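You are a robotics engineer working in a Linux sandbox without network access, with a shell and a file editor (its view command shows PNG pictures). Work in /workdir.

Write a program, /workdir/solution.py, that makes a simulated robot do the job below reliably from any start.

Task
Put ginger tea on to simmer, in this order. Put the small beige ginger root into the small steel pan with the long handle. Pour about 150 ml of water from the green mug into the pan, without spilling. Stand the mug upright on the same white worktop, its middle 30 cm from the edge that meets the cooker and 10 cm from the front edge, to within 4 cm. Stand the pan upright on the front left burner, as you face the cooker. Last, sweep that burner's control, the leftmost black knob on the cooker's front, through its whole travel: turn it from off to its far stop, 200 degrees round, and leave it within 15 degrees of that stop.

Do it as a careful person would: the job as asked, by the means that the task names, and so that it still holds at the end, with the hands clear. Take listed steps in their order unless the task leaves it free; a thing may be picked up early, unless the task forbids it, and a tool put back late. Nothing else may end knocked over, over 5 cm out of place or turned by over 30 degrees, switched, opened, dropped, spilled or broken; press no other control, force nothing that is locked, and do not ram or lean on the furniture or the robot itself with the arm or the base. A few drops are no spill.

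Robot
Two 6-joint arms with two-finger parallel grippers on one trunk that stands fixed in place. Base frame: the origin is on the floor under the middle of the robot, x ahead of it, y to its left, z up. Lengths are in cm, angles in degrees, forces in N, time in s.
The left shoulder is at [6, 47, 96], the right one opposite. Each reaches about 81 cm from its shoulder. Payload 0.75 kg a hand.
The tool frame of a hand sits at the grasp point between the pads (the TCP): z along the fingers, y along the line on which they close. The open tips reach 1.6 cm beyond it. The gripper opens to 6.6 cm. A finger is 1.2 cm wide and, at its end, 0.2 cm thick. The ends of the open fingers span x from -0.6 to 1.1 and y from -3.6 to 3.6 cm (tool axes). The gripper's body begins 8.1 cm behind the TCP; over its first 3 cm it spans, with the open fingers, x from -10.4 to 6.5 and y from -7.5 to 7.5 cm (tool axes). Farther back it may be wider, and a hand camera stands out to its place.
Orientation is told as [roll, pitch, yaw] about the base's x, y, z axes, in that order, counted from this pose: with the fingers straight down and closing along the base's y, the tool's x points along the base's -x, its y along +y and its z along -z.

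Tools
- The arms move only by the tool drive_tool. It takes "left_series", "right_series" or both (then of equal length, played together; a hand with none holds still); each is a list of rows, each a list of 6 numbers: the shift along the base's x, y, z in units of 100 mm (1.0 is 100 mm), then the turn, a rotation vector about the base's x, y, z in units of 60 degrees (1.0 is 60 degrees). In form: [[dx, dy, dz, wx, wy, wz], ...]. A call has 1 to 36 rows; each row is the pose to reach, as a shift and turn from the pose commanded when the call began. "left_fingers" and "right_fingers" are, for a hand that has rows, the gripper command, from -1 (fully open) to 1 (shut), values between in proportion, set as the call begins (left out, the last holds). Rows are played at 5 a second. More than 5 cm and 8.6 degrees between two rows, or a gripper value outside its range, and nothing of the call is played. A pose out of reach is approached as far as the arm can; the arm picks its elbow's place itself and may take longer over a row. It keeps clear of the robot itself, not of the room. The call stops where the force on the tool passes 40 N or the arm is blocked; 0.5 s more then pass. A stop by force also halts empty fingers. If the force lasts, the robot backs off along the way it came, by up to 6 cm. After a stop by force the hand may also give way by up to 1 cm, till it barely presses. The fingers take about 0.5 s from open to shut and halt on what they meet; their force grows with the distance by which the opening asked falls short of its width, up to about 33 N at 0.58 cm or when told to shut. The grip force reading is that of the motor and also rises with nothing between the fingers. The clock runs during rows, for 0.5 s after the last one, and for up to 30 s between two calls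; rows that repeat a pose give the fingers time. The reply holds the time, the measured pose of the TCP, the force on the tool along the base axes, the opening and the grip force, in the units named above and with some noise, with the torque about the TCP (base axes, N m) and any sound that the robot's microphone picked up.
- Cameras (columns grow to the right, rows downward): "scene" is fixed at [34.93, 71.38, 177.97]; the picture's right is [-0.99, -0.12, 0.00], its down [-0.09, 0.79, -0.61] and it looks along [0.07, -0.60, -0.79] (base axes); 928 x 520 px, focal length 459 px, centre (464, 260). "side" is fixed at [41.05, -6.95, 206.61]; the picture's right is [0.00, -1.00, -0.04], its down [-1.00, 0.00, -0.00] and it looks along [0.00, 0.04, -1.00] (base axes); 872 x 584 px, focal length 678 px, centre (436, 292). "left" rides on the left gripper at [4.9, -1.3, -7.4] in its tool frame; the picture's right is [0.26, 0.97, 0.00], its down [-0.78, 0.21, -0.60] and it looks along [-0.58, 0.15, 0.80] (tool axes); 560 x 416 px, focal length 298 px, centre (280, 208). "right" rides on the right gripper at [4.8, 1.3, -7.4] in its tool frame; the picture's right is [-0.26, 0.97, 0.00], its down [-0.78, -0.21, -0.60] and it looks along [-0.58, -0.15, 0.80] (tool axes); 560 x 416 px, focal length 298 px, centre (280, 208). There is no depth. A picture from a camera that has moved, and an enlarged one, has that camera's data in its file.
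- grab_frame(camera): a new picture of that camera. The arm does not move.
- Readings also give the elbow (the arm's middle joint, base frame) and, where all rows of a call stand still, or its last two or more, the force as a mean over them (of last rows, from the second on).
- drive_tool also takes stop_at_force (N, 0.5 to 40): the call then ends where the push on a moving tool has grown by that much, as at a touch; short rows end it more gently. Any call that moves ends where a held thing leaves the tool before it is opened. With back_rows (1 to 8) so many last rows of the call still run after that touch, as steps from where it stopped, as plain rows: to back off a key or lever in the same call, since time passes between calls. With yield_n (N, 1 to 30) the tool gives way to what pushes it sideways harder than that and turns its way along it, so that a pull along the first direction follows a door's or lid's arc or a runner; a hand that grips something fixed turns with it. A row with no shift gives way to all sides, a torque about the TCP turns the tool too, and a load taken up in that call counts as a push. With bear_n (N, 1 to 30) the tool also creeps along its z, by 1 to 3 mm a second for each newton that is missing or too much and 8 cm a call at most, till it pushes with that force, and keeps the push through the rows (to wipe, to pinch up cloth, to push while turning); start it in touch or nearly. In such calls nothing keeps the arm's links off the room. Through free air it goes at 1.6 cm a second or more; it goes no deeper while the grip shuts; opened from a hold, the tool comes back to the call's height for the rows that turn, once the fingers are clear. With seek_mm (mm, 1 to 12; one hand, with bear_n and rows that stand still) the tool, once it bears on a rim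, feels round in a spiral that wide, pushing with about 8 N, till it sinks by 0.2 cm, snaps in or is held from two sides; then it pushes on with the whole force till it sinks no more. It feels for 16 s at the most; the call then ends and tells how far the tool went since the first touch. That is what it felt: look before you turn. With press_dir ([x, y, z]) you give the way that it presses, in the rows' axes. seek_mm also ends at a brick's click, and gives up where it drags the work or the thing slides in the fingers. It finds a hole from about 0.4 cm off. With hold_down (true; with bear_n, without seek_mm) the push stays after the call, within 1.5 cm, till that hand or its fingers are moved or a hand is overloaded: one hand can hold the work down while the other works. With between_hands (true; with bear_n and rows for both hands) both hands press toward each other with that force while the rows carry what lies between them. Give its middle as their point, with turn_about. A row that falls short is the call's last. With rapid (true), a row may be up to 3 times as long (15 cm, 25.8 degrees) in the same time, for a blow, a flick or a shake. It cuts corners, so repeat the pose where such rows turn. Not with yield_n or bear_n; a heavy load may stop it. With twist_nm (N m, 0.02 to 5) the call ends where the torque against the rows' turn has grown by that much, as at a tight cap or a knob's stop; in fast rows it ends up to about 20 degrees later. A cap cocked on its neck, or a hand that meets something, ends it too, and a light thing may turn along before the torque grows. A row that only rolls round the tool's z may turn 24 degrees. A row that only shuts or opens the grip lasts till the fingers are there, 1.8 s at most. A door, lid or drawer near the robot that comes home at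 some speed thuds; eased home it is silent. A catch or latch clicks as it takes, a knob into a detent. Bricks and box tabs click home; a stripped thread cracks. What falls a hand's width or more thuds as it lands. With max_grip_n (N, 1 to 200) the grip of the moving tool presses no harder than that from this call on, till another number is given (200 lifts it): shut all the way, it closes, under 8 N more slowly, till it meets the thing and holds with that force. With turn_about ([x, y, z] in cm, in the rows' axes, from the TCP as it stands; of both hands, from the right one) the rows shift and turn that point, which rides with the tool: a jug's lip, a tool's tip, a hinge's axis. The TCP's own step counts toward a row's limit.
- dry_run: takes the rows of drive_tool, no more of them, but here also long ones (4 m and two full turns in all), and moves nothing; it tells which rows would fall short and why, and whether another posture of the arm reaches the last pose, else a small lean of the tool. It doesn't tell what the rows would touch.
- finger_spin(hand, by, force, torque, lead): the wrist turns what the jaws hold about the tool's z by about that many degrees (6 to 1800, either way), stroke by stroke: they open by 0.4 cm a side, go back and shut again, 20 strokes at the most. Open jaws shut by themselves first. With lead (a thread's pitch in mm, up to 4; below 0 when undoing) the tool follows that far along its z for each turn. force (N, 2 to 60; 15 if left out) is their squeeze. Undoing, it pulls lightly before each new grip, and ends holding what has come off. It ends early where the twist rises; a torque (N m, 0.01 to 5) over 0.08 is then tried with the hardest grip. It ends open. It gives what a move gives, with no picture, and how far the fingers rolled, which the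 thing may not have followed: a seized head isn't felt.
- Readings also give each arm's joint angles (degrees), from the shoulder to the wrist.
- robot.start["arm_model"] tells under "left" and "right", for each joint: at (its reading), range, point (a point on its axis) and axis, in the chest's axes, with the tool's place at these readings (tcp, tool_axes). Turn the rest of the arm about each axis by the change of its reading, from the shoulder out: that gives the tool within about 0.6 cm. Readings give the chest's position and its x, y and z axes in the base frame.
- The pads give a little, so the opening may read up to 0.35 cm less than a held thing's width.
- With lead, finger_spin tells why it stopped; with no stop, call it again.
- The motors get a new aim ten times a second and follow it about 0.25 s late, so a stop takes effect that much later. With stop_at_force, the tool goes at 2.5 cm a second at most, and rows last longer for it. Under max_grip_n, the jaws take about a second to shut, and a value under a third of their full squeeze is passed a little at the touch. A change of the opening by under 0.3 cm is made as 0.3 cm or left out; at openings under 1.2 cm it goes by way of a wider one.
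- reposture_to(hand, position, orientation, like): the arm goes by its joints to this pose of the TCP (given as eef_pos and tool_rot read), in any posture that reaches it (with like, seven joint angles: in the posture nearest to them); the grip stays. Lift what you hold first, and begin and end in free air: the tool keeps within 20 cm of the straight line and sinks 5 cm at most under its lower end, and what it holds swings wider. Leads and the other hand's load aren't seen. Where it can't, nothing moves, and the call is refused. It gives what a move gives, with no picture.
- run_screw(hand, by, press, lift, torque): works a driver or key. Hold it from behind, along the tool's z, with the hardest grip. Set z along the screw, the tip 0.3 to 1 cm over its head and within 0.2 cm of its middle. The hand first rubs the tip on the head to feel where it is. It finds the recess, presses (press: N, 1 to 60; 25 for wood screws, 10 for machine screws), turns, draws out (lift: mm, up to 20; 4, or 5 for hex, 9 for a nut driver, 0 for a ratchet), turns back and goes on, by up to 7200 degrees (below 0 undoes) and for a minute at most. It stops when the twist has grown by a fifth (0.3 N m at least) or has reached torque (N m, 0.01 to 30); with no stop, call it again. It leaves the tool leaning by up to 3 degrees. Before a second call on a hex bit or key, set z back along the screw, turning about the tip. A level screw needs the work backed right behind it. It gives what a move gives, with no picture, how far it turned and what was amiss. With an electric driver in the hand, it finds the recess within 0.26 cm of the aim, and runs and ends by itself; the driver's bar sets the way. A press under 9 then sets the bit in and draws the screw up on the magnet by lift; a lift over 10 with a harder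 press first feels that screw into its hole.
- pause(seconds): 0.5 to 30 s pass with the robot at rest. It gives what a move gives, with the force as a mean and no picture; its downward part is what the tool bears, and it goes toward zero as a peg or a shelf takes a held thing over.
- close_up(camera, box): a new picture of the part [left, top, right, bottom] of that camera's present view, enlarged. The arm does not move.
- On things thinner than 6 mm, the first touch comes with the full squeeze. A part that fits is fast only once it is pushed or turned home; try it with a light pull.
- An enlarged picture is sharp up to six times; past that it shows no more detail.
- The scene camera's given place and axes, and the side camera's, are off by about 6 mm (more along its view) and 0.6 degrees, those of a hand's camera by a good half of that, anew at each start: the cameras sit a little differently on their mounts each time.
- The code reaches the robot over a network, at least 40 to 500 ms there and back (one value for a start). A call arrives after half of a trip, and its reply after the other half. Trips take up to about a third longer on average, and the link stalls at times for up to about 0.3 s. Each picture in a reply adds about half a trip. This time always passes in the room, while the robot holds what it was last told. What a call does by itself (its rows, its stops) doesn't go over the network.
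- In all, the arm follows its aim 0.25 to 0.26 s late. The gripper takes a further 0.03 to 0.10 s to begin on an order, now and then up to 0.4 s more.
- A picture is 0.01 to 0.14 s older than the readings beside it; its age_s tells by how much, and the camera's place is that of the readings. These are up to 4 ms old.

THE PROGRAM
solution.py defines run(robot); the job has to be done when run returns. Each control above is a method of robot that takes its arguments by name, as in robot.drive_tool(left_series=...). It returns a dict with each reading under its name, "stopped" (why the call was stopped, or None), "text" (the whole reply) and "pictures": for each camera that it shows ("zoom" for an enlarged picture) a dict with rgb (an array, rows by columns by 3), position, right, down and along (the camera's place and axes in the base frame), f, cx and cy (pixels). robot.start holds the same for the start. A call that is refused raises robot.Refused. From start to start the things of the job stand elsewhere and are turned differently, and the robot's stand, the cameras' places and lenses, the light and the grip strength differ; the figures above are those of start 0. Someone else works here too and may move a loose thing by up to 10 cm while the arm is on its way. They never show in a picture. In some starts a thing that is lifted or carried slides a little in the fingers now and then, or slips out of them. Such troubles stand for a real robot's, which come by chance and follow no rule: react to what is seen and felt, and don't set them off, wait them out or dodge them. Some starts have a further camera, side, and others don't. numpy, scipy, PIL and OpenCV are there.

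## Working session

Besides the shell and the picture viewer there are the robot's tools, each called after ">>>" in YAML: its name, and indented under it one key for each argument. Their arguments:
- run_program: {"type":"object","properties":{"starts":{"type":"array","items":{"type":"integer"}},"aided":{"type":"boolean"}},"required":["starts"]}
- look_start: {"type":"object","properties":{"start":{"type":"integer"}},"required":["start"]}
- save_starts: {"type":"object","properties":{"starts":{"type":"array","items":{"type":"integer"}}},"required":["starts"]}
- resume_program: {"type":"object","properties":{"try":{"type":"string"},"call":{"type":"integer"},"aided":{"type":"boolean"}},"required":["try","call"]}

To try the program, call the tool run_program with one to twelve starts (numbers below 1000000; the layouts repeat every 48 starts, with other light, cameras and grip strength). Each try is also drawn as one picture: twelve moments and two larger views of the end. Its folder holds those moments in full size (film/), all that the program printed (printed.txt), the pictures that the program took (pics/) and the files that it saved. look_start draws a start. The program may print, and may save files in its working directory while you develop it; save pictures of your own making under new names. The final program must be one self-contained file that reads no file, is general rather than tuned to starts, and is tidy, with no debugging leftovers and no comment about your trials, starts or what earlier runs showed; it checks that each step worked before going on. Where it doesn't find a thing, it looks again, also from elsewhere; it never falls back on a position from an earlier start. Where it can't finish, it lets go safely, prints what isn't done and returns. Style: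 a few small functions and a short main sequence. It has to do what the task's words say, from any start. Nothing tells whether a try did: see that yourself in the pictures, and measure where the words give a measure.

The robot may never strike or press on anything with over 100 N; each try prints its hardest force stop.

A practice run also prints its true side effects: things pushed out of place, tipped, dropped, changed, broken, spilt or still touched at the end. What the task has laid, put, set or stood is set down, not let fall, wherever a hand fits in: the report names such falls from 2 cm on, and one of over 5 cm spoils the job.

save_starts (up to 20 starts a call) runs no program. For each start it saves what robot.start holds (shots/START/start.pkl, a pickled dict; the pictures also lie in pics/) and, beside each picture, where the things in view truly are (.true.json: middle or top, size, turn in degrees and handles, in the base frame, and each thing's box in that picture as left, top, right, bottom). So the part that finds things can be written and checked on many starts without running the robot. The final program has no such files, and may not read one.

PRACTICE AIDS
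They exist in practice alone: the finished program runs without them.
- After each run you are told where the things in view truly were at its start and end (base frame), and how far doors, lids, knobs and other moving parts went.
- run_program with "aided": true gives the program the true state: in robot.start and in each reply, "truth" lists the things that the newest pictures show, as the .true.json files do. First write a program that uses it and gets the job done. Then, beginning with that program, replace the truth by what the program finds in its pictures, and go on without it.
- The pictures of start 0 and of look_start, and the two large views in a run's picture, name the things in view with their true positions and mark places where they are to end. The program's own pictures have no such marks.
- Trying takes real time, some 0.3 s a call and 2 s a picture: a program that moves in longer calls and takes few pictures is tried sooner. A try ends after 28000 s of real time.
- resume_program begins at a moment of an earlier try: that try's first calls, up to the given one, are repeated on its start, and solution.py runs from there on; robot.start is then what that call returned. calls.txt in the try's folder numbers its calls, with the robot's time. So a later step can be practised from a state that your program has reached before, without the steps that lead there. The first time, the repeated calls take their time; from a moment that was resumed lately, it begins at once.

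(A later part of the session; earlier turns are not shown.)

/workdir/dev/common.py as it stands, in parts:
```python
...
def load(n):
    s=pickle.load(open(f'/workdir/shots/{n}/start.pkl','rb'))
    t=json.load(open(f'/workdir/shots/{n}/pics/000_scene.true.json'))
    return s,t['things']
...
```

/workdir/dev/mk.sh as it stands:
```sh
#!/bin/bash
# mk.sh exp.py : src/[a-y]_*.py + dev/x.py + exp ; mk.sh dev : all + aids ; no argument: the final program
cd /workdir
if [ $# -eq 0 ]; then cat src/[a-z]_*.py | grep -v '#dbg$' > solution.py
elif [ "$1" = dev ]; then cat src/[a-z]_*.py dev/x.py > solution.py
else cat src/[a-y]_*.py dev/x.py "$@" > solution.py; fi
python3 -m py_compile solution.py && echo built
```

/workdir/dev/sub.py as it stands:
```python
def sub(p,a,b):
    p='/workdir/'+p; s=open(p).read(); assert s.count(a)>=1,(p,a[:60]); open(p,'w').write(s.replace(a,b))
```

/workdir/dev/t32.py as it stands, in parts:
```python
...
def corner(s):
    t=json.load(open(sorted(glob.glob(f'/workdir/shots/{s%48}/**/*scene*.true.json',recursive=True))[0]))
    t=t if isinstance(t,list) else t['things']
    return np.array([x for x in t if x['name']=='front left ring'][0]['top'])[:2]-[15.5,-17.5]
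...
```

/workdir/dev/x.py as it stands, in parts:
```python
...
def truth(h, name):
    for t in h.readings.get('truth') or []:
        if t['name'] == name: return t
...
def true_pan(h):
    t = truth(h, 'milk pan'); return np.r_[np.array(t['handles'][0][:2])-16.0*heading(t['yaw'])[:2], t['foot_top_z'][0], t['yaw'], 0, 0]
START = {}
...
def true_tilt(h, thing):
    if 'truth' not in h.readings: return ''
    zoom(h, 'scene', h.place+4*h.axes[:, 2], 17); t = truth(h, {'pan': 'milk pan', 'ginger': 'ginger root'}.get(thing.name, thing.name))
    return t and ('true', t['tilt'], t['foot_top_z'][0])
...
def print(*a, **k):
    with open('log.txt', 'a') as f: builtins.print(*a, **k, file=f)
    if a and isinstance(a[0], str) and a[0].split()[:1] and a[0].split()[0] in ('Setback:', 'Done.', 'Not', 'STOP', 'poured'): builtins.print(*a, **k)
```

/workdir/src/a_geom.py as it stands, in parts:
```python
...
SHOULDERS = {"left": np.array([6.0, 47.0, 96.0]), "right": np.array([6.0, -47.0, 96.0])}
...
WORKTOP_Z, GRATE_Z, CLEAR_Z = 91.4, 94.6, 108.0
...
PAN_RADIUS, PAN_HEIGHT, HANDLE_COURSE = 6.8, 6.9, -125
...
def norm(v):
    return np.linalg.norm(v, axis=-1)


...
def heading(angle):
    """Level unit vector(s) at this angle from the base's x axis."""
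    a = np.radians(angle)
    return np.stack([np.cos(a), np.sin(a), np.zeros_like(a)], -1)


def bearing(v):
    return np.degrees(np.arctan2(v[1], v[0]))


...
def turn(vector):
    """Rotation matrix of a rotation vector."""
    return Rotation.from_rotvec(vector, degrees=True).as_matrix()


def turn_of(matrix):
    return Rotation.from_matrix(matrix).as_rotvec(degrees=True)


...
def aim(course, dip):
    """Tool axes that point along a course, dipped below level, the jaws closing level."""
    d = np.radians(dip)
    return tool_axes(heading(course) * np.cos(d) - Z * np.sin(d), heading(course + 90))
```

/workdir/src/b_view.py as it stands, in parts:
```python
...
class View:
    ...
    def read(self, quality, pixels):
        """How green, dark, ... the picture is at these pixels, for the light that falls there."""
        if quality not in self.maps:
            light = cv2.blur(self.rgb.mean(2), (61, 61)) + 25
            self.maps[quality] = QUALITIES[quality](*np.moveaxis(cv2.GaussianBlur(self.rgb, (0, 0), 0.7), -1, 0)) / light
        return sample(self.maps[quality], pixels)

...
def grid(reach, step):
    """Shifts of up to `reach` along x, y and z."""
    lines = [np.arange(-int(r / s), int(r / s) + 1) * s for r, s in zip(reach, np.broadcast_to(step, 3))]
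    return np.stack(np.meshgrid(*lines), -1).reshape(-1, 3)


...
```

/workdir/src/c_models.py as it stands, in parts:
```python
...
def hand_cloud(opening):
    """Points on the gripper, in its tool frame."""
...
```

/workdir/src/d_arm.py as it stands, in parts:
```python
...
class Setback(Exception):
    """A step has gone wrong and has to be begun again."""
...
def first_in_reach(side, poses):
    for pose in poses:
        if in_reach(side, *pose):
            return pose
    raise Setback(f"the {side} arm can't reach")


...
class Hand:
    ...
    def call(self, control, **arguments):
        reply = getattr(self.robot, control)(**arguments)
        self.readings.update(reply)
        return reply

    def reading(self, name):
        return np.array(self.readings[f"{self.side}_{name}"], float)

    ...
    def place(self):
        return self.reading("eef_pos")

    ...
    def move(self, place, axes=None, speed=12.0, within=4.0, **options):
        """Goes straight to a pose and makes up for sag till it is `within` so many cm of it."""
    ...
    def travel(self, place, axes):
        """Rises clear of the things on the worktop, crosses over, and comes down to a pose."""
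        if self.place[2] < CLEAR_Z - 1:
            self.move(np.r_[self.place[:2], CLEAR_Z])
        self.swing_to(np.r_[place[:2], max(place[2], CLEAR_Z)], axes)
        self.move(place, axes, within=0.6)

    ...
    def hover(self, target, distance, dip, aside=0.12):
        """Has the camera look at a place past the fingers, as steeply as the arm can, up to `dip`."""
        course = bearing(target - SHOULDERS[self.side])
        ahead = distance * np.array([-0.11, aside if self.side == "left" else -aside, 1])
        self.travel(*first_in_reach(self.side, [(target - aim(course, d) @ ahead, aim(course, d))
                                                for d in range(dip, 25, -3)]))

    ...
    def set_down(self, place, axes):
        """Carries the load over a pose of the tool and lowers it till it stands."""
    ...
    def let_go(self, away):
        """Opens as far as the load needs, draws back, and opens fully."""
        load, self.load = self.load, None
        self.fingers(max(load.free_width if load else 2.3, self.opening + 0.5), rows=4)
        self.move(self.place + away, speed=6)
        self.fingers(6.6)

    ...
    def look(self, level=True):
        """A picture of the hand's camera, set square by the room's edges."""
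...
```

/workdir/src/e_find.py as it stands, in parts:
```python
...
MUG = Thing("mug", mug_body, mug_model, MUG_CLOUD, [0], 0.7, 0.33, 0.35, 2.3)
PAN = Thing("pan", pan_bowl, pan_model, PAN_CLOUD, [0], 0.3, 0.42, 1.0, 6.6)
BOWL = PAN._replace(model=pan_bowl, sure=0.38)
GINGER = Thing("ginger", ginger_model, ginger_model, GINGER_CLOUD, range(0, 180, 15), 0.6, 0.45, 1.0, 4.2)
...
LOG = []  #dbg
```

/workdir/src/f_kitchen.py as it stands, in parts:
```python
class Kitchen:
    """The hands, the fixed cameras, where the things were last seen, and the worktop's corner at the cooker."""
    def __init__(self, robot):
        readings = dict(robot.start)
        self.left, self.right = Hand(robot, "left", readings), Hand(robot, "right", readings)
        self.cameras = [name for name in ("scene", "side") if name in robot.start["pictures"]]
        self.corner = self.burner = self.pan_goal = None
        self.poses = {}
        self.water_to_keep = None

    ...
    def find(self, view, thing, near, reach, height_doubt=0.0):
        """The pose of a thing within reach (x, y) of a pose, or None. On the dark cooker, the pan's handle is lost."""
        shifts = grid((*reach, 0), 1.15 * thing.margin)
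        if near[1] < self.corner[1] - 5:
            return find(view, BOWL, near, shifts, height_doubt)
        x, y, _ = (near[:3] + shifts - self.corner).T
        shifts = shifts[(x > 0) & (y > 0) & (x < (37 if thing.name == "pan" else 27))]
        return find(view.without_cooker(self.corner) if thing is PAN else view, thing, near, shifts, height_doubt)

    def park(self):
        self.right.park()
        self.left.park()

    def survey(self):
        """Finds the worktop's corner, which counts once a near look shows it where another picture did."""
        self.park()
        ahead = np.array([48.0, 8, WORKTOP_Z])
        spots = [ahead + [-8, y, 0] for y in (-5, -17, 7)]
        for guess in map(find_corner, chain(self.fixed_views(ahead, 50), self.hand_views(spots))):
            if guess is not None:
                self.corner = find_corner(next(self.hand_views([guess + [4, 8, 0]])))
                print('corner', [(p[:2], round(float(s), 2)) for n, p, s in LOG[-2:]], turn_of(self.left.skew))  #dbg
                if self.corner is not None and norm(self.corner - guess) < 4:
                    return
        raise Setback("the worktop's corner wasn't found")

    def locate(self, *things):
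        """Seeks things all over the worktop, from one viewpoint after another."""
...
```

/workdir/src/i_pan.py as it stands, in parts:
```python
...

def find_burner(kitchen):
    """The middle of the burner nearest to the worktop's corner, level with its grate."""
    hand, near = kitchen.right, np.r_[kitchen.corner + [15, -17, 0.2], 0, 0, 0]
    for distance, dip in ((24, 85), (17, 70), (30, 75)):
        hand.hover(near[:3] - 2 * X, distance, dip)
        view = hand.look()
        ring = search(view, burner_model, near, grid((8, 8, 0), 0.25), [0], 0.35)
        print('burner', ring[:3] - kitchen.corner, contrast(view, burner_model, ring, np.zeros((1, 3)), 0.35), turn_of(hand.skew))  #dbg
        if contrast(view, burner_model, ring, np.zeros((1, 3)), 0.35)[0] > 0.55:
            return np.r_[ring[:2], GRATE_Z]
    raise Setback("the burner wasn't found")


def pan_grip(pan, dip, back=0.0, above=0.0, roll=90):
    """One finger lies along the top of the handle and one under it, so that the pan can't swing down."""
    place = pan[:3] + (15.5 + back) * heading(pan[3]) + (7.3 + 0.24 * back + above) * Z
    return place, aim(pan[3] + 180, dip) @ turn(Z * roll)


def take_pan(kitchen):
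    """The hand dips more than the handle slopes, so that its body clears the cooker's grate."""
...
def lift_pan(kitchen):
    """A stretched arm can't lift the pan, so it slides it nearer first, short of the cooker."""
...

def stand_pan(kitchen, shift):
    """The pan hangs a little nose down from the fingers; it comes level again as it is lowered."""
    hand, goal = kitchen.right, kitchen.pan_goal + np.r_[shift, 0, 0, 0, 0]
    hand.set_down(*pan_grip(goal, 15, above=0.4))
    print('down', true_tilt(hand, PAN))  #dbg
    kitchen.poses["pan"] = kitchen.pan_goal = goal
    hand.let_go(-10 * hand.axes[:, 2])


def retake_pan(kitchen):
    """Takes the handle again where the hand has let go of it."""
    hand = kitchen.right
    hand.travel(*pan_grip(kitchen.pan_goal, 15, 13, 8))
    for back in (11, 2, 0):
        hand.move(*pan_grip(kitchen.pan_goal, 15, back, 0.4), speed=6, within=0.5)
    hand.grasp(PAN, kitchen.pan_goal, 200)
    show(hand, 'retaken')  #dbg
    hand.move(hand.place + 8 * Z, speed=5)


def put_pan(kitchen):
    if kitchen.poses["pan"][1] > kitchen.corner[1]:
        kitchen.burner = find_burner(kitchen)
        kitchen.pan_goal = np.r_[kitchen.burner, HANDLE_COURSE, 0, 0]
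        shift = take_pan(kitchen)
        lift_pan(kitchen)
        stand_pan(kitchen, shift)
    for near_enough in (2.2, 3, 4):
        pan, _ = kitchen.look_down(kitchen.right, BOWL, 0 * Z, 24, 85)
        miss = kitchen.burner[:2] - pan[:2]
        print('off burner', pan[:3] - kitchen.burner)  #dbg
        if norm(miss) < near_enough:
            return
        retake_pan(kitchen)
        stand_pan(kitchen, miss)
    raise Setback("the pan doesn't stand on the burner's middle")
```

>>> run_program:
  starts: [86,60,6,23,0,2,3,79,27,1]
  aided: true

```text
start 86: the program ran to its end; ended at 17 s after 13 calls; force stops 0; side effects: none; picture: runs/051_start86/film.png
truly, at the start (base frame, cm): ginger root middle [38.5, 11.1, 92.4], turned 111.0 degrees; milk pan middle [56.9, 16.9, 96.3], turned -125.0 degrees; mug middle [43.4, 27.9, 96.1], turned 150.0 degrees; left worktop top [49.0, 38.0, 91.4], turned -90.0 degrees; front left ring top [51.5, -11.5, 94.6], turned -90.0 degrees; front left knob middle [31.8, -7.9, 85.3], turned to 0.0 degrees (shut 0.0, open 200.0); back right knob middle [31.8, -45.0, 85.3], turned to 0.0 degrees (shut 0.0, open 200.0); front right knob middle [31.8, -56.1, 85.3], turned to 0.0 degrees (shut 0.0, open 200.0); burner cap middle [51.5, -52.5, 92.7], turned -90.0 degrees; right hob grate middle [63.2, -49.6, 92.7], turned -90.0 degrees; back left knob middle [31.8, -19.0, 85.3], turned to 0.0 degrees (shut 0.0, open 200.0)
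truly, at the end (base frame, cm): ginger root middle [38.5, 11.1, 92.4], turned 111.0 degrees; milk pan middle [56.9, 16.9, 96.3], turned -125.0 degrees; mug middle [43.4, 27.9, 96.1], turned 150.0 degrees; left worktop top [49.0, 38.0, 91.4], turned -90.0 degrees; front left ring top [51.5, -11.5, 94.6], turned -90.0 degrees; front left knob middle [31.8, -7.9, 85.3], turned to 0.0 degrees (shut 0.0, open 200.0); back right knob middle [31.8, -45.0, 85.3], turned to 0.0 degrees (shut 0.0, open 200.0); front right knob middle [31.8, -56.1, 85.3], turned to 0.0 degrees (shut 0.0, open 200.0); burner cap middle [51.5, -52.5, 92.7], turned -90.0 degrees; right hob grate middle [63.2, -49.6, 92.7], turned -90.0 degrees; back left knob middle [31.8, -19.0, 85.3], turned to 0.0 degrees (shut 0.0, open 200.0); burner cap middle [51.5, -11.5, 92.7], turned -90.0 degrees; pink gerbera middle [76.2, 13.6, 115.6], turned -90.0 degrees; apple middle [70.5, 30.2, 97.5], turned -104.0 degrees
truly, parts that move: front left knob turns from 0 (shut) to 200 (open) degrees: 0 at the start, 0 to 0 on the way, 0 at the end; back right knob turns from 0 (shut) to 200 (open) degrees: 0 at the start, 0 to 0 on the way, 0 at the end; front right knob turns from 0 (shut) to 200 (open) degrees: 0 at the start, 0 to 0 on the way, 0 at the end; back left knob turns from 0 (shut) to 200 (open) degrees: 0 at the start, 0 to 0 on the way, 0 at the end
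true [36.   6.  91.4] [(array([ 0.31, 23.7 ]), 0.54), (array([0.97, 0.67]), 0.98), (array([ 1.16, -0.73]), 0.65), (array([ 1.26, -0.41]), 0.88)] [ 6.19  0.94 -7.05]

start 60: the program ran to its end; ended at 9 s after 7 calls; force stops 0; side effects: none; picture: runs/051_start60/film.png
truly, at the start (base frame, cm): ginger root middle [33.8, 6.8, 92.4], turned 82.0 degrees; milk pan middle [51.9, 11.9, 96.3], turned -125.0 degrees; mug middle [38.4, 22.9, 96.1], turned 150.0 degrees; left worktop top [44.0, 33.0, 91.4], turned -90.0 degrees; front left ring top [46.5, -16.5, 94.6], turned -90.0 degrees; front left knob middle [26.8, -12.9, 85.3], turned to 0.0 degrees (shut 0.0, open 200.0); burner cap middle [46.5, -57.5, 92.7], turned -90.0 degrees; back right knob middle [26.8, -50.0, 85.3], turned to 0.0 degrees (shut 0.0, open 200.0); front right knob middle [26.8, -61.1, 85.3], turned to 0.0 degrees (shut 0.0, open 200.0); right hob grate middle [58.2, -54.6, 92.7], turned -90.0 degrees; back left knob middle [26.8, -24.0, 85.3], turned to 0.0 degrees (shut 0.0, open 200.0); burner cap middle [46.5, -16.5, 92.7], turned -90.0 degrees; left hob grate middle [58.2, -19.4, 92.7], turned -90.0 degrees; pink gerbera middle [71.2, 8.6, 115.6], turned -90.0 degrees; apple middle [65.5, 25.2, 97.5], turned -104.0 degrees
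truly, at the end (base frame, cm): ginger root middle [33.8, 6.8, 92.4], turned 82.0 degrees; milk pan middle [51.9, 11.9, 96.3], turned -125.0 degrees; mug middle [38.4, 22.9, 96.1], turned 150.0 degrees; left worktop top [44.0, 33.0, 91.4], turned -90.0 degrees; front left ring top [46.5, -16.5, 94.6], turned -90.0 degrees; front left knob middle [26.8, -12.9, 85.3], turned to 0.0 degrees (shut 0.0, open 200.0); burner cap middle [46.5, -57.5, 92.7], turned -90.0 degrees; back right knob middle [26.8, -50.0, 85.3], turned to 0.0 degrees (shut 0.0, open 200.0); front right knob middle [26.8, -61.1, 85.3], turned to 0.0 degrees (shut 0.0, open 200.0); right hob grate middle [58.2, -54.6, 92.7], turned -90.0 degrees; back left knob middle [26.8, -24.0, 85.3], turned to 0.0 degrees (shut 0.0, open 200.0); burner cap middle [46.5, -16.5, 92.7], turned -90.0 degrees; pink gerbera middle [71.2, 8.6, 115.6], turned -90.0 degrees; apple middle [65.5, 25.2, 97.5], turned -104.0 degrees; left hob grate middle [58.2, -19.4, 92.7], turned -90.0 degrees
truly, parts that move: front left knob turns from 0 (shut) to 200 (open) degrees: 0 at the start, 0 to 0 on the way, 0 at the end; back right knob turns from 0 (shut) to 200 (open) degrees: 0 at the start, 0 to 0 on the way, 0 at the end; front right knob turns from 0 (shut) to 200 (open) degrees: 0 at the start, 0 to 0 on the way, 0 at the end; back left knob turns from 0 (shut) to 200 (open) degrees: 0 at the start, 0 to 0 on the way, 0 at the end
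true [31.   1.  91.4] [(array([ 0.87, -0.21]), 0.96), (array([ 0.19, -0.39]), 0.87)] [-0.48  1.25 -0.15]

start 6: the program ran to its end; ended at 11 s after 9 calls; force stops 0; side effects: none; picture: runs/051_start6/film.png
truly, at the start (base frame, cm): ginger root middle [34.6, -10.2, 92.4], turned 92.0 degrees; milk pan middle [51.9, -8.2, 96.3], turned -125.0 degrees; mug middle [38.4, 2.9, 96.1], turned 150.0 degrees; left worktop top [44.0, 13.0, 91.4], turned -90.0 degrees; front left ring top [46.5, -36.5, 94.6], turned -90.0 degrees; front left knob middle [26.8, -32.9, 85.3], turned to 0.0 degrees (shut 0.0, open 200.0); burner cap middle [46.5, -36.5, 92.7], turned -90.0 degrees; pink gerbera middle [71.2, -11.4, 115.6], turned -90.0 degrees; back left knob middle [26.8, -44.0, 85.3], turned to 0.0 degrees (shut 0.0, open 200.0)
truly, at the end (base frame, cm): ginger root middle [34.6, -10.2, 92.4], turned 92.0 degrees; milk pan middle [51.9, -8.2, 96.3], turned -125.0 degrees; mug middle [38.4, 2.9, 96.1], turned 150.0 degrees; left worktop top [44.0, 13.0, 91.4], turned -90.0 degrees; front left ring top [46.5, -36.5, 94.6], turned -90.0 degrees; front left knob middle [26.8, -32.9, 85.3], turned to 0.0 degrees (shut 0.0, open 200.0); back left knob middle [26.8, -44.0, 85.3], turned to 0.0 degrees (shut 0.0, open 200.0); burner cap middle [46.5, -36.5, 92.7], turned -90.0 degrees; left hob grate middle [58.1, -39.4, 92.7], turned -90.0 degrees; back right knob middle [26.8, -70.0, 85.3], turned to 0.0 degrees (shut 0.0, open 200.0); apple middle [65.5, 5.2, 97.5], turned -105.0 degrees; burner cap middle [46.5, -77.5, 92.7], turned -90.0 degrees
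truly, parts that move: front left knob turns from 0 (shut) to 200 (open) degrees: 0 at the start, 0 to 0 on the way, 0 at the end; back left knob turns from 0 (shut) to 200 (open) degrees: 0 at the start, 0 to 0 on the way, 0 at the end; back right knob turns from 0 (shut) to 200 (open) degrees: 0 at the start, 0 to 0 on the way, 0 at the end
true [ 31.  -19.   91.4] [(array([0.4 , 0.79]), 0.93), (array([0.12, 0.95]), 0.95)] [-4.32 -1.48  1.48]

start 23: the program ran to its end; ended at 9 s after 7 calls; force stops 0; side effects: none; picture: runs/051_start23/film.png
truly, at the start (base frame, cm): ginger root middle [33.2, 16.6, 92.4], turned -69.0 degrees; milk pan middle [51.9, 16.9, 96.3], turned -125.0 degrees; mug middle [38.4, 27.9, 96.1], turned 150.0 degrees; left worktop top [44.0, 38.0, 91.4], turned -90.0 degrees; front left ring top [46.5, -11.5, 94.6], turned -90.0 degrees; front left knob middle [26.8, -7.9, 85.3], turned to 0.0 degrees (shut 0.0, open 200.0); burner cap middle [46.5, -52.5, 92.7], turned -90.0 degrees; back right knob middle [26.8, -45.0, 85.3], turned to 0.0 degrees (shut 0.0, open 200.0); front right knob middle [26.8, -56.1, 85.3], turned to 0.0 degrees (shut 0.0, open 200.0); right hob grate middle [58.2, -49.6, 92.7], turned -90.0 degrees; back left knob middle [26.8, -19.0, 85.3], turned to 0.0 degrees (shut 0.0, open 200.0); pink gerbera middle [71.2, 13.6, 115.6], turned -90.0 degrees; apple middle [65.5, 30.2, 97.5], turned -104.0 degrees; pink gerbera middle [71.4, 18.8, 115.3], turned -90.0 degrees; orange middle [64.9, 44.8, 98.0], turned -54.0 degrees
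truly, at the end (base frame, cm): ginger root middle [33.2, 16.6, 92.4], turned -69.0 degrees; milk pan middle [51.9, 16.9, 96.3], turned -125.0 degrees; mug middle [38.4, 27.9, 96.1], turned 150.0 degrees; left worktop top [44.0, 38.0, 91.4], turned -90.0 degrees; front left ring top [46.5, -11.5, 94.6], turned -90.0 degrees; front left knob middle [26.8, -7.9, 85.3], turned to 0.0 degrees (shut 0.0, open 200.0); burner cap middle [46.5, -52.5, 92.7], turned -90.0 degrees; back right knob middle [26.8, -45.0, 85.3], turned to 0.0 degrees (shut 0.0, open 200.0); front right knob middle [26.8, -56.1, 85.3], turned to 0.0 degrees (shut 0.0, open 200.0); right hob grate middle [58.2, -49.6, 92.7], turned -90.0 degrees; back left knob middle [26.8, -19.0, 85.3], turned to 0.0 degrees (shut 0.0, open 200.0); burner cap middle [46.5, -11.5, 92.7], turned -90.0 degrees; pink gerbera middle [71.2, 13.6, 115.6], turned -90.0 degrees; apple middle [65.5, 30.2, 97.5], turned -104.0 degrees
truly, parts that move: front left knob turns from 0 (shut) to 200 (open) degrees: 0 at the start, 0 to 0 on the way, 0 at the end; back right knob turns from 0 (shut) to 200 (open) degrees: 0 at the start, 0 to 0 on the way, 0 at the end; front right knob turns from 0 (shut) to 200 (open) degrees: 0 at the start, 0 to 0 on the way, 0 at the end; back left knob turns from 0 (shut) to 200 (open) degrees: 0 at the start, 0 to 0 on the way, 0 at the end
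true [31.   6.  91.4] [(array([ 0.36, -0.14]), 0.94), (array([1.06, 0.33]), 0.91)] [4.2  0.94 0.03]

start 0: the program ran to its end; ended at 6 s after 5 calls; force stops 0; side effects: none; picture: runs/051_start0/film.png
truly, at the start (base frame, cm): ginger root middle [43.6, 0.8, 92.4], turned -80.0 degrees; milk pan middle [61.9, 1.9, 96.3], turned -125.0 degrees; mug middle [48.4, 12.9, 96.1], turned 150.0 degrees; left worktop top [54.0, 23.0, 91.4], turned -90.0 degrees; front left ring top [56.5, -26.5, 94.6], turned -90.0 degrees; front left knob middle [36.8, -22.9, 85.3], turned to 0.0 degrees (shut 0.0, open 200.0); back right knob middle [36.8, -60.0, 85.3], turned to 0.0 degrees (shut 0.0, open 200.0); back left knob middle [36.8, -34.0, 85.3], turned to 0.0 degrees (shut 0.0, open 200.0); front right knob middle [36.8, -71.1, 85.3], turned to 0.0 degrees (shut 0.0, open 200.0); burner cap middle [56.5, -67.5, 92.7], turned -90.0 degrees; burner cap middle [56.5, -26.5, 92.7], turned -90.0 degrees
truly, at the end (base frame, cm): ginger root middle [43.6, 0.8, 92.4], turned -80.0 degrees; milk pan middle [61.9, 1.9, 96.3], turned -125.0 degrees; mug middle [48.4, 12.9, 96.1], turned 150.0 degrees; left worktop top [54.0, 23.0, 91.4], turned -90.0 degrees; front left ring top [56.5, -26.5, 94.6], turned -90.0 degrees; front left knob middle [36.8, -22.9, 85.3], turned to 0.0 degrees (shut 0.0, open 200.0); back right knob middle [36.8, -60.0, 85.3], turned to 0.0 degrees (shut 0.0, open 200.0); back left knob middle [36.8, -34.0, 85.3], turned to 0.0 degrees (shut 0.0, open 200.0); front right knob middle [36.8, -71.1, 85.3], turned to 0.0 degrees (shut 0.0, open 200.0); burner cap middle [56.5, -67.5, 92.7], turned -90.0 degrees; burner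 cap middle [56.5, -26.5, 92.7], turned -90.0 degrees; apple middle [75.5, 15.2, 97.5], turned -104.0 degrees
truly, parts that move: front left knob turns from 0 (shut) to 200 (open) degrees: 0 at the start, 0 to 0 on the way, 0 at the end; back right knob turns from 0 (shut) to 200 (open) degrees: 0 at the start, 0 to 0 on the way, 0 at the end; back left knob turns from 0 (shut) to 200 (open) degrees: 0 at the start, 0 to 0 on the way, 0 at the end; front right knob turns from 0 (shut) to 200 (open) degrees: 0 at the start, 0 to 0 on the way, 0 at the end
true [41.  -9.  91.4] [(array([0.71, 1.27]), 0.87), (array([-0.13, -0.04]), 0.86)] [-2.71  0.72 -0.17]

start 2: the program ran to its end; ended at 9 s after 9 calls; force stops 0; side effects: none; picture: runs/051_start2/film.png
truly, at the start (base frame, cm): ginger root middle [38.5, -6.6, 92.4], turned 97.0 degrees; milk pan middle [56.9, -3.2, 96.3], turned -125.0 degrees; mug middle [43.5, 7.9, 96.1], turned 150.0 degrees; left worktop top [49.0, 18.0, 91.4], turned -90.0 degrees; front left ring top [51.5, -31.5, 94.6], turned -90.0 degrees; front left knob middle [31.8, -27.9, 85.3], turned to 0.0 degrees (shut 0.0, open 200.0); burner cap middle [51.5, -31.5, 92.7], turned -90.0 degrees; back left knob middle [31.8, -39.0, 85.3], turned to 0.0 degrees (shut 0.0, open 200.0)
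truly, at the end (base frame, cm): ginger root middle [38.5, -6.6, 92.4], turned 97.0 degrees; milk pan middle [56.9, -3.2, 96.3], turned -125.0 degrees; mug middle [43.5, 7.9, 96.1], turned 150.0 degrees; left worktop top [49.0, 18.0, 91.4], turned -90.0 degrees; front left ring top [51.5, -31.5, 94.6], turned -90.0 degrees; front left knob middle [31.8, -27.9, 85.3], turned to 0.0 degrees (shut 0.0, open 200.0); back left knob middle [31.8, -39.0, 85.3], turned to 0.0 degrees (shut 0.0, open 200.0); back right knob middle [31.8, -65.0, 85.3], turned to 0.0 degrees (shut 0.0, open 200.0); burner cap middle [51.5, -31.5, 92.7], turned -90.0 degrees; burner cap middle [51.5, -72.5, 92.7], turned -90.0 degrees; front right knob middle [31.8, -76.1, 85.3], turned to 0.0 degrees (shut 0.0, open 200.0); left hob grate middle [63.1, -34.4, 92.7], turned -90.0 degrees; apple middle [70.5, 10.2, 97.5], turned -105.0 degrees; pink gerbera middle [76.2, -6.4, 115.6], turned -90.0 degrees
truly, parts that move: front left knob turns from 0 (shut) to 200 (open) degrees: 0 at the start, 0 to 0 on the way, 0 at the end; back left knob turns from 0 (shut) to 200 (open) degrees: 0 at the start, 0 to 0 on the way, 0 at the end; back right knob turns from 0 (shut) to 200 (open) degrees: 0 at the start, 0 to 0 on the way, 0 at the end; front right knob turns from 0 (shut) to 200 (open) degrees: 0 at the start, 0 to 0 on the way, 0 at the end
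true [ 36.  -14.   91.4] [(array([ 0.48, -0.1 ]), 0.89), (array([0.73, 1.16]), 0.94)] [-3.43 -1.9   2.72]

start 3: the program ran to its end; ended at 6 s after 7 calls; force stops 0; side effects: none; picture: runs/051_start3/film.png
truly, at the start (base frame, cm): ginger root middle [39.0, 11.7, 92.4], turned -78.0 degrees; milk pan middle [56.9, 16.9, 96.3], turned -125.0 degrees; mug middle [43.4, 27.9, 96.1], turned 150.0 degrees; left worktop top [49.0, 38.0, 91.4], turned -90.0 degrees; front left ring top [51.5, -11.5, 94.6], turned -90.0 degrees; front left knob middle [31.8, -7.9, 85.3], turned to 0.0 degrees (shut 0.0, open 200.0); back right knob middle [31.8, -45.0, 85.3], turned to 0.0 degrees (shut 0.0, open 200.0); front right knob middle [31.8, -56.1, 85.3], turned to 0.0 degrees (shut 0.0, open 200.0); burner cap middle [51.5, -52.5, 92.7], turned -90.0 degrees; right hob grate middle [63.2, -49.6, 92.7], turned -90.0 degrees; back left knob middle [31.8, -19.0, 85.3], turned to 0.0 degrees (shut 0.0, open 200.0); pink gerbera middle [76.2, 13.6, 115.6], turned -90.0 degrees
truly, at the end (base frame, cm): ginger root middle [39.0, 11.7, 92.4], turned -78.0 degrees; milk pan middle [56.9, 16.9, 96.3], turned -125.0 degrees; mug middle [43.4, 27.9, 96.1], turned 150.0 degrees; left worktop top [49.0, 38.0, 91.4], turned -90.0 degrees; front left ring top [51.5, -11.5, 94.6], turned -90.0 degrees; front left knob middle [31.8, -7.9, 85.3], turned to 0.0 degrees (shut 0.0, open 200.0); back right knob middle [31.8, -45.0, 85.3], turned to 0.0 degrees (shut 0.0, open 200.0); front right knob middle [31.8, -56.1, 85.3], turned to 0.0 degrees (shut 0.0, open 200.0); burner cap middle [51.5, -52.5, 92.7], turned -90.0 degrees; right hob grate middle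 [63.2, -49.6, 92.7], turned -90.0 degrees; back left knob middle [31.8, -19.0, 85.3], turned to 0.0 degrees (shut 0.0, open 200.0); burner cap middle [51.5, -11.5, 92.7], turned -90.0 degrees; pink gerbera middle [76.2, 13.6, 115.6], turned -90.0 degrees; apple middle [70.5, 30.2, 97.5], turned -104.0 degrees
truly, parts that move: front left knob turns from 0 (shut) to 200 (open) degrees: 0 at the start, 0 to 0 on the way, 0 at the end; back right knob turns from 0 (shut) to 200 (open) degrees: 0 at the start, 0 to 0 on the way, 0 at the end; front right knob turns from 0 (shut) to 200 (open) degrees: 0 at the start, 0 to 0 on the way, 0 at the end; back left knob turns from 0 (shut) to 200 (open) degrees: 0 at the start, 0 to 0 on the way, 0 at the end
true [36.   6.  91.4] [(array([1.09, 0.29]), 0.96), (array([0.83, 0.41]), 0.87)] [-0.92 -0.49 -1.5 ]

start 79: the program ran to its end; ended at 7 s after 7 calls; force stops 0; side effects: none; picture: runs/051_start79/film.png
truly, at the start (base frame, cm): ginger root middle [38.6, 10.8, 92.4], turned 86.0 degrees; milk pan middle [56.9, 16.9, 96.3], turned -125.0 degrees; mug middle [43.4, 27.9, 96.1], turned 150.0 degrees; left worktop top [49.0, 38.0, 91.4], turned -90.0 degrees; front left ring top [51.5, -11.5, 94.6], turned -90.0 degrees; front left knob middle [31.8, -7.9, 85.3], turned to 0.0 degrees (shut 0.0, open 200.0); back right knob middle [31.8, -45.0, 85.3], turned to 0.0 degrees (shut 0.0, open 200.0); front right knob middle [31.8, -56.1, 85.3], turned to 0.0 degrees (shut 0.0, open 200.0); burner cap middle [51.5, -52.5, 92.7], turned -90.0 degrees; right hob grate middle [63.2, -49.6, 92.7], turned -90.0 degrees; back left knob middle [31.8, -19.0, 85.3], turned to 0.0 degrees (shut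 0.0, open 200.0)
truly, at the end (base frame, cm): ginger root middle [38.6, 10.8, 92.4], turned 86.0 degrees; milk pan middle [56.9, 16.9, 96.3], turned -125.0 degrees; mug middle [43.4, 27.9, 96.1], turned 150.0 degrees; left worktop top [49.0, 38.0, 91.4], turned -90.0 degrees; front left ring top [51.5, -11.5, 94.6], turned -90.0 degrees; front left knob middle [31.8, -7.9, 85.3], turned to 0.0 degrees (shut 0.0, open 200.0); back right knob middle [31.8, -45.0, 85.3], turned to 0.0 degrees (shut 0.0, open 200.0); front right knob middle [31.8, -56.1, 85.3], turned to 0.0 degrees (shut 0.0, open 200.0); burner cap middle [51.5, -52.5, 92.7], turned -90.0 degrees; right hob grate middle [63.2, -49.6, 92.7], turned -90.0 degrees; back left knob middle [31.8, -19.0, 85.3], turned to 0.0 degrees (shut 0.0, open 200.0); burner cap middle [51.5, -11.5, 92.7], turned -90.0 degrees; pink gerbera middle [76.2, 13.6, 115.6], turned -90.0 degrees
truly, parts that move: front left knob turns from 0 (shut) to 200 (open) degrees: 0 at the start, 0 to 0 on the way, 0 at the end; back right knob turns from 0 (shut) to 200 (open) degrees: 0 at the start, 0 to 0 on the way, 0 at the end; front right knob turns from 0 (shut) to 200 (open) degrees: 0 at the start, 0 to 0 on the way, 0 at the end; back left knob turns from 0 (shut) to 200 (open) degrees: 0 at the start, 0 to 0 on the way, 0 at the end
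true [36.   6.  91.4] [(array([0.15, 0.47]), 0.9), (array([0.34, 0.27]), 0.88)] [ 4.35  0.54 -0.56]

start 27: the program ran to its end; ended at 7 s after 7 calls; force stops 0; side effects: none; picture: runs/051_start27/film.png
truly, at the start (base frame, cm): ginger root middle [38.2, 4.4, 92.4], turned -72.0 degrees; milk pan middle [56.9, 6.9, 96.3], turned -125.0 degrees; mug middle [43.4, 17.9, 96.1], turned 150.0 degrees; left worktop top [49.0, 28.0, 91.4], turned -90.0 degrees; front left ring top [51.5, -21.5, 94.6], turned -90.0 degrees; front left knob middle [31.8, -17.9, 85.3], turned to 0.0 degrees (shut 0.0, open 200.0); back right knob middle [31.8, -55.0, 85.3], turned to 0.0 degrees (shut 0.0, open 200.0); burner cap middle [51.5, -62.5, 92.7], turned -90.0 degrees; back left knob middle [31.8, -29.0, 85.3], turned to 0.0 degrees (shut 0.0, open 200.0); front right knob middle [31.8, -66.1, 85.3], turned to 0.0 degrees (shut 0.0, open 200.0); burner cap middle [51.5, -21.5, 92.7], turned -90.0 degrees; right hob grate middle [63.2, -59.6, 92.7], turned -90.0 degrees; left hob grate middle [63.2, -24.4, 92.7], turned -90.0 degrees
truly, at the end (base frame, cm): ginger root middle [38.2, 4.4, 92.4], turned -72.0 degrees; milk pan middle [56.9, 6.9, 96.3], turned -125.0 degrees; mug middle [43.4, 17.9, 96.1], turned 150.0 degrees; left worktop top [49.0, 28.0, 91.4], turned -90.0 degrees; front left ring top [51.5, -21.5, 94.6], turned -90.0 degrees; front left knob middle [31.8, -17.9, 85.3], turned to 0.0 degrees (shut 0.0, open 200.0); back right knob middle [31.8, -55.0, 85.3], turned to 0.0 degrees (shut 0.0, open 200.0); burner cap middle [51.5, -62.5, 92.7], turned -90.0 degrees; back left knob middle [31.8, -29.0, 85.3], turned to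 0.0 degrees (shut 0.0, open 200.0); front right knob middle [31.8, -66.1, 85.3], turned to 0.0 degrees (shut 0.0, open 200.0); burner cap middle [51.5, -21.5, 92.7], turned -90.0 degrees; right hob grate middle [63.2, -59.6, 92.7], turned -90.0 degrees; pink gerbera middle [76.2, 3.6, 115.6], turned -90.0 degrees; apple middle [70.5, 20.2, 97.5], turned -104.0 degrees; left hob grate middle [63.2, -24.4, 92.7], turned -90.0 degrees
truly, parts that move: front left knob turns from 0 (shut) to 200 (open) degrees: 0 at the start, 0 to 0 on the way, 0 at the end; back right knob turns from 0 (shut) to 200 (open) degrees: 0 at the start, 0 to 0 on the way, 0 at the end; back left knob turns from 0 (shut) to 200 (open) degrees: 0 at the start, 0 to 0 on the way, 0 at the end; front right knob turns from 0 (shut) to 200 (open) degrees: 0 at the start, 0 to 0 on the way, 0 at the end
true [36.  -4.  91.4] [(array([1.28, 0.57]), 0.98), (array([0.56, 0.4 ]), 0.86)] [-1.04 -1.39 -0.35]

start 1: the program ran to its end; ended at 5 s after 5 calls; force stops 0; side effects: none; picture: runs/051_start1/film.png
truly, at the start (base frame, cm): ginger root middle [33.5, -2.9, 92.4], turned 70.0 degrees; milk pan middle [51.9, 1.9, 96.3], turned -125.0 degrees; mug middle [38.4, 12.9, 96.1], turned 150.0 degrees; left worktop top [44.0, 23.0, 91.4], turned -90.0 degrees; front left ring top [46.5, -26.5, 94.6], turned -90.0 degrees; front left knob middle [26.8, -22.9, 85.3], turned to 0.0 degrees (shut 0.0, open 200.0); back right knob middle [26.8, -60.0, 85.3], turned to 0.0 degrees (shut 0.0, open 200.0); back left knob middle [26.8, -34.0, 85.3], turned to 0.0 degrees (shut 0.0, open 200.0); burner cap middle [46.5, -67.5, 92.7], turned -90.0 degrees; burner cap middle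 [46.5, -26.5, 92.7], turned -90.0 degrees; right hob grate middle [58.2, -64.6, 92.7], turned -90.0 degrees; front right knob middle [26.8, -71.1, 85.3], turned to 0.0 degrees (shut 0.0, open 200.0); left hob grate middle [58.2, -29.4, 92.7], turned -90.0 degrees; orange middle [64.9, 29.8, 98.0], turned -54.0 degrees; orange middle [70.2, 35.9, 99.2], turned -110.0 degrees
truly, at the end (base frame, cm): ginger root middle [33.5, -2.9, 92.4], turned 70.0 degrees; milk pan middle [51.9, 1.9, 96.3], turned -125.0 degrees; mug middle [38.4, 12.9, 96.1], turned 150.0 degrees; left worktop top [44.0, 23.0, 91.4], turned -90.0 degrees; front left ring top [46.5, -26.5, 94.6], turned -90.0 degrees; front left knob middle [26.8, -22.9, 85.3], turned to 0.0 degrees (shut 0.0, open 200.0); back right knob middle [26.8, -60.0, 85.3], turned to 0.0 degrees (shut 0.0, open 200.0); back left knob middle [26.8, -34.0, 85.3], turned to 0.0 degrees (shut 0.0, open 200.0); burner cap middle [46.5, -67.5, 92.7], turned -90.0 degrees; burner cap middle [46.5, -26.5, 92.7], turned -90.0 degrees; right hob grate middle [58.2, -64.6, 92.7], turned -90.0 degrees; front right knob middle [26.8, -71.1, 85.3], turned to 0.0 degrees (shut 0.0, open 200.0); left hob grate middle [58.2, -29.4, 92.7], turned -90.0 degrees; pink gerbera middle [71.2, -1.4, 115.6], turned -90.0 degrees; apple middle [65.5, 15.2, 97.5], turned -104.0 degrees
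truly, parts that move: front left knob turns from 0 (shut) to 200 (open) degrees: 0 at the start, 0 to 0 on the way, 0 at the end; back right knob turns from 0 (shut) to 200 (open) degrees: 0 at the start, 0 to 0 on the way, 0 at the end; back left knob turns from 0 (shut) to 200 (open) degrees: 0 at the start, 0 to 0 on the way, 0 at the end; front right knob turns from 0 (shut) to 200 (open) degrees: 0 at the start, 0 to 0 on the way, 0 at the end
true [31.  -9.  91.4] [(array([-0.49, -0.61]), 0.94), (array([0.01, 0.19]), 0.98)] [ 2.7   0.73 -1.71]
```

```bash
cd /workdir/runs; for d in 049_*; do echo $d; grep -E "^(water|aimed|poured)" $d/log.txt; done; ls 049_start60 | grep -v pkl; cat 049_start60/printed.txt | tail -5; python3 - <<'EOF'
import json,glob
t=json.load(open(sorted(glob.glob('/workdir/shots/4/**/*scene*.true.json',recursive=True))[0]))
t=t if isinstance(t,list) else t['things']
print([x for x in t if x['name'] in('mug','milk pan')])
EOF
```

```text
049_start59
water [ 40.33  22.09  91.12 149.71] 0.38 depth 3.5 0.46 ml 208
aimed 69.2
water [ 43.17  30.58  91.75 165.04] 0.24 depth 8.55 0.25 ml 13
poured 194.34677553269876
049_start60
water [ 39.99  21.6   91.41 149.51] 0.37 depth 3.55 0.42 ml 206
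aimed 69.6
water [ 44.99  28.77  90.48 163.58] 0.22 depth 6.3 0.2 ml 100
aimed 69.6
water [ 43.29  30.56  91.3  168.54] 0.31 depth 7.4 0.2 ml 58
poured 148.16536352492872
049_start68
water [ 45.23  21.53  90.73 149.63] 0.38 depth 3.75 0.41 ml 198
aimed 70.9
water [ 48.98  31.11  90.68 171.71] 0.39 depth 7.4 0.16 ml 58
poured 140.46846152363375
049_start73
water [ 50.56  12.37  91.36 149.53] 0.35 depth 3.65 0.45 ml 202
aimed 70.2
water [ 52.74  21.11  91.4  161.3 ] 0.35 depth 7.43 0.17 ml 57
poured 145.27902527444314
049_start78
water [ 49.15  11.51  92.45 149.55] 0.35 depth 3.75 0.41 ml 198
aimed 70.9
water [ 51.82  19.81  92.39 161.2 ] 0.34 depth 7.9 0.16 ml 38
poured 159.71071652687127
049_start79
water [ 44.87  27.3   91.71 149.53] 0.36 depth 3.48 0.4 ml 209
aimed 69.1
water [ 47.95  37.17  91.65 159.28] 0.37 depth 7.3 0.17 ml 62
poured 147.20325077476684
049_start84
water [ 49.86  12.08  91.58 149.33] 0.38 depth 3.53 0.44 ml 207
aimed 69.4
water [ 51.59  21.03  91.54 156.79] 0.36 depth 7.8 0.15 ml 42
poured 164.52128027768066
049_start85
water [ 44.64  17.    91.34 149.98] 0.37 depth 3.75 0.42 ml 198
aimed 70.9
water [ 46.14  26.65  91.21 159.98] 0.38 depth 7.93 0.21 ml 38
poured 160.67282927703312
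049_start86
water [ 45.88  26.92  91.18 149.46] 0.37 depth 3.6 0.44 ml 204
aimed 69.9
water [ 39.57  36.7   91.38 162.89] 0.3 depth 7.55 0.15 ml 52
water [  38.89   35.24   89.95 -169.14] 0.31 depth 7.23 0.16 ml 64
water [ 38.44  34.81  90.68 146.43] 0.31 depth 7.48 0.21 ml 55
water [  38.89   32.6    90.66 -155.33] 0.28 depth 7.4 0.24 ml 58
water [  38.94   32.5    90.82 -152.84] 0.29 depth 7.5 0.24 ml 54
049_start87
water [ 44.4   26.64  92.08 149.64] 0.36 depth 3.53 0.45 ml 207
aimed 69.4
water [ 47.07  36.34  92.04 161.47] 0.39 depth 7.3 0.17 ml 62
poured 145.27902527444314
049_start92
water [ 45.22  21.75  91.42 150.7 ] 0.33 depth 3.53 0.37 ml 207
aimed 69.4
water [ 46.99  31.04  91.23 169.86] 0.32 depth 7.28 0.16 ml 63
poured 144.3169125242813
049_start93
water [ 39.16  12.18  91.59 150.18] 0.37 depth 3.83 0.43 ml 195
aimed 71.4
water [ 40.56  21.43  91.42 150.15] 0.36 depth 8.25 0.25 ml 25
poured 170.29395677865188
calls.txt
film
film.png
log.txt
pics
printed.txt
solution.py
Setback: the pan wasn't found
Setback: the pan wasn't found
Setback: the pan wasn't found
Setback: the pan wasn't found
Not done: the pan onto the burner; the knob to its far stop
[{'name': 'milk pan', 'centre': [51.9, 11.9, 96.3], 'size': [28.8, 14.5, 9.8], 'yaw': -125.0, 'tilt': 0, 'foot_top_z': [91.4, 101.2], 'handles': [[47.3, 4.7, 99.0]], 'box': [495, 193, 558, 271]}, {'name': 'mug', 'centre': [38.4, 22.9, 96.1], 'size': [11.6, 7.8, 9.5], 'yaw': 150.0, 'tilt': 0, 'foot_top_z': [91.4, 100.9], 'handles': [[33.8, 25.6, 96.9]], 'box': [421, 198, 471, 250]}]
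```

```bash
cd /workdir/dev; cat > ed.py <<'EOF'
from sub import sub
sub('src/f_kitchen.py', '''norm(self.corner - guess) < 4:
                    return
''', '''norm(self.corner - guess) < 4:
                    return self.locate(GINGER, MUG, PAN)
''')
sub('src/f_kitchen.py', '''        """The pose of a thing within reach (x, y) of a pose, or None. On the dark cooker, the pan's handle is lost."""
        shifts = grid((*reach, 0), 1.15 * thing.margin)
        if near[1] < self.corner[1] - 5:
            return find(view, BOWL, near, shifts, height_doubt)
''', '''        """The pose of a thing on the worktop, within reach (x, y) of a pose, or None."""
        shifts = grid((*reach, 0), 1.15 * thing.margin)
''')
sub('src/f_kitchen.py', "self.corner = self.burner = self.pan_goal = None", "self.corner = self.burner = None")
s=open('../src/i_pan.py').read()
i=s.index('def stand_pan')
s=s[:i]+'''def stand_pan(kitchen, shift):
    """The pan hangs a little nose down from the fingers; it comes level again as it is lowered."""
    hand, goal = kitchen.right, np.r_[kitchen.burner[:2] + shift, GRATE_Z, HANDLE_COURSE, 0, 0]
    hand.set_down(*pan_grip(goal, 15, above=0.4))
    print('down', true_tilt(hand, PAN))  #dbg
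    kitchen.poses["pan"] = goal
    hand.let_go(-10 * hand.axes[:, 2])


def pan_on_cooker(kitchen):
    """Where the pan stands near the burner. Its black handle is lost against the cooker."""
    for view in burner_views(kitchen.right, kitchen.burner):
        pan = find(view, BOWL, np.r_[kitchen.burner, 0], grid((11, 11, 0), 0.35), 1.0)
        print('off burner', LOG[-1][1][:3] - kitchen.burner, round(LOG[-1][2], 2))  #dbg
        if pan is not None:
            return pan[:3]
    kitchen.locate(PAN)
    raise Setback("the pan is still on the worktop")


def nudge_pan(kitchen, pan):
    """The shut fingers dip into the pan, well above the water, and draw it by its wall to the burner's middle."""
    hand, way = kitchen.right, heading(bearing(kitchen.burner - pan))
    inside, middle = (np.r_[place[:2], pan[2] + PAN_HEIGHT - 0.9] for place in (pan, kitchen.burner))
    course = bearing(middle - SHOULDERS[hand.side])
    _, axes = first_in_reach(hand.side, ((middle + 5 * way, aim(course, dip)) for dip in range(75, 50, -5)))
    fingers = hand_cloud(0) @ axes.T
    end = middle + (PAN_RADIUS - 0.3 - (fingers[fingers[:, 2] < 1] @ way).max()) * way
    hand.travel(inside + 6 * Z, axes)
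    hand.move(inside, axes, speed=4, within=0.5, right_fingers=1)
    hand.move(end, axes, speed=3, within=0.5)
    print('nudged', end - middle, hand.place - end, hand.reading('wrist_force'))  #dbg
    hand.move(middle, axes, speed=5)
    hand.move(middle + 8 * Z, axes, speed=8)
    hand.fingers(6.6)


def put_pan(kitchen):
    if kitchen.poses["pan"][1] > kitchen.corner[1]:
        kitchen.burner = find_burner(kitchen)
        shift = take_pan(kitchen)
        lift_pan(kitchen)
        stand_pan(kitchen, shift)
    for near_enough in (2, 2.5, 3.5):
        pan = pan_on_cooker(kitchen)
        if norm(pan[:2] - kitchen.burner[:2]) < near_enough:
            return
        nudge_pan(kitchen, pan)
    raise Setback("the pan doesn't stand on the burner's middle")
'''
open('../src/i_pan.py','w').write(s)
sub('src/i_pan.py', '''def find_burner(kitchen):
    """The middle of the burner nearest to the worktop's corner, level with its grate."""
    hand, near = kitchen.right, np.r_[kitchen.corner + [15, -17, 0.2], 0, 0, 0]
    for distance, dip in ((24, 85), (17, 70), (30, 75)):
        hand.hover(near[:3] - 2 * X, distance, dip)
        view = hand.look()
''', '''def burner_views(hand, place):
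    for distance, dip in ((24, 85), (17, 70), (30, 75)):
        hand.hover(place, distance, dip)
        yield hand.look()


def find_burner(kitchen):
    """The middle of the burner nearest to the worktop's corner, level with its grate."""
    near = np.r_[kitchen.corner + [15, -17, 0.2], 0, 0, 0]
    for view in burner_views(kitchen.right, near[:3] - 2 * X):
''')
sub('src/i_pan.py', "0.35), turn_of(hand.skew))  #dbg", "0.35), turn_of(kitchen.right.skew))  #dbg")
EOF
python3 ed.py
grep -n "" ../runs/049_start60/calls.txt | sed -n 160,200p | cut -c1-150; grep -n -A12 "^lifted" ../runs/049_start60/log.txt | cut -c1-220; grep "^burner" ../runs/049_start60/log.txt
```

```text
160:160 267.6 s drive_tool
161:161 270.0 s drive_tool
162:162 271.5 s drive_tool
163:163 273.4 s drive_tool
164:164 276.2 s drive_tool
165:165 278.2 s drive_tool
166:166 280.6 s drive_tool
167:167 283.4 s drive_tool
168:168 288.2 s drive_tool
169:169 289.7 s drive_tool
170:170 291.7 s drive_tool
171:171 294.7 s drive_tool
172:172 296.9 s drive_tool
173:173 298.9 s drive_tool
174:174 301.7 s drive_tool
175:175 303.1 s drive_tool
176:176 304.6 s drive_tool
177:177 307.6 s reposture_to
178:178 308.8 s drive_tool
179:179 309.1 s grab_frame
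180:180 310.7 s reposture_to
181:181 311.9 s drive_tool
182:182 313.1 s drive_tool
183:183 314.3 s drive_tool
184:184 314.6 s grab_frame
185:185 317.9 s reposture_to
186:186 319.1 s drive_tool
187:187 321.5 s drive_tool
188:188 324.1 s drive_tool
189:189 325.3 s drive_tool
190:190 326.7 s drive_tool
191:191 329.6 s drive_tool
192:192 332.2 s drive_tool
193:193 333.8 s drive_tool
194:194 335.2 s drive_tool
195:195 338.2 s drive_tool
196:196 339.7 s drive_tool
197:197 341.5 s drive_tool
198:198 343.5 s drive_tool
199:199 346.3 s drive_tool
200:200 347.7 s drive_tool
60:lifted t 283.4 r [ 42.09  -0.31 113.17] [ 71.5  -4.5 -33.7] F [ 9. 12. -8.] w 2.21 19.8 q [51.  9.  0. 91. 22.  9. 62.] 
61-
62-over [ 0.15 -0.02  1.76] [-0.5  1.5  6.5]
63-further [ 0.03 -0.07 -0.17] [0.6 0.2 6.8]
64-down 
65-inspect pan [  48.87  -18.25   95.35 -125.  ] 0.59 [-1.68  0.91  3.27]
66-inspect pan [  48.87  -18.27   95.28 -125.  ] 0.65 [-1.76  1.23  3.44]
67-off burner [ 3.03 -1.81  0.68]
68-retaken t 329.6 r [ 35.85 -29.39 102.34] [ 73.2  -4.  -35.6] F [-10.  -2.  -1.] w 1.71 19.9 q [  7. -22.   0. 148. 104.  45. -40.] 
69-over [-0.19  0.01  1.24] [-9.6  0.2 -0.6]
70-further [0.22 0.   0.3 ] [-0.7  1.7  8. ]
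71-down 
72-inspect pan [  49.86  -21.56   95.57 -125.  ] 0.57 [-1.45  0.99  3.34]
burner [ 14.   -17.25   0.2 ] [0.79] [-1.65  1.06  3.47]
```

```bash
cd /workdir/dev; cat > e24.py <<'EOF'

def run(robot):
    robot.start.setdefault('pictures', {})
    K = Kitchen(robot); K.cameras = ['scene']
    r = K.left.call('grab_frame', camera='scene'); START['pictures'] = dict(r['pictures'])
    K.corner = np.array([31.8, 0.8, 91.4]); K.burner = true = np.array([45.84, -16.45, 94.6])
    K.poses['pan'] = np.r_[K.burner, HANDLE_COURSE, 0, 0]
    h = K.right; h.skew = turn([-1.6, 1, 3.4])
    for goal in (true, true + [0, 3.5, 0], true + [-3, 0, 0], true + [0, -3, 0], true):
        K.burner = goal
        pan = pan_on_cooker(K)
        t = truth(h, 'milk pan')
        builtins.print('pan', pan - true, 'next', goal - true, t and (true_pan(h)[:4], t['tilt']))
        nudge_pan(K, pan)
        builtins.print('force', h.reading('wrist_force'))
    pan = pan_on_cooker(K); t = truth(h, 'milk pan')
    builtins.print('pan', pan - true, t and (true_pan(h)[:4], t['tilt']))
    h.park()
EOF
cd ..; dev/mk.sh dev/e24.py
```

```text
built
```

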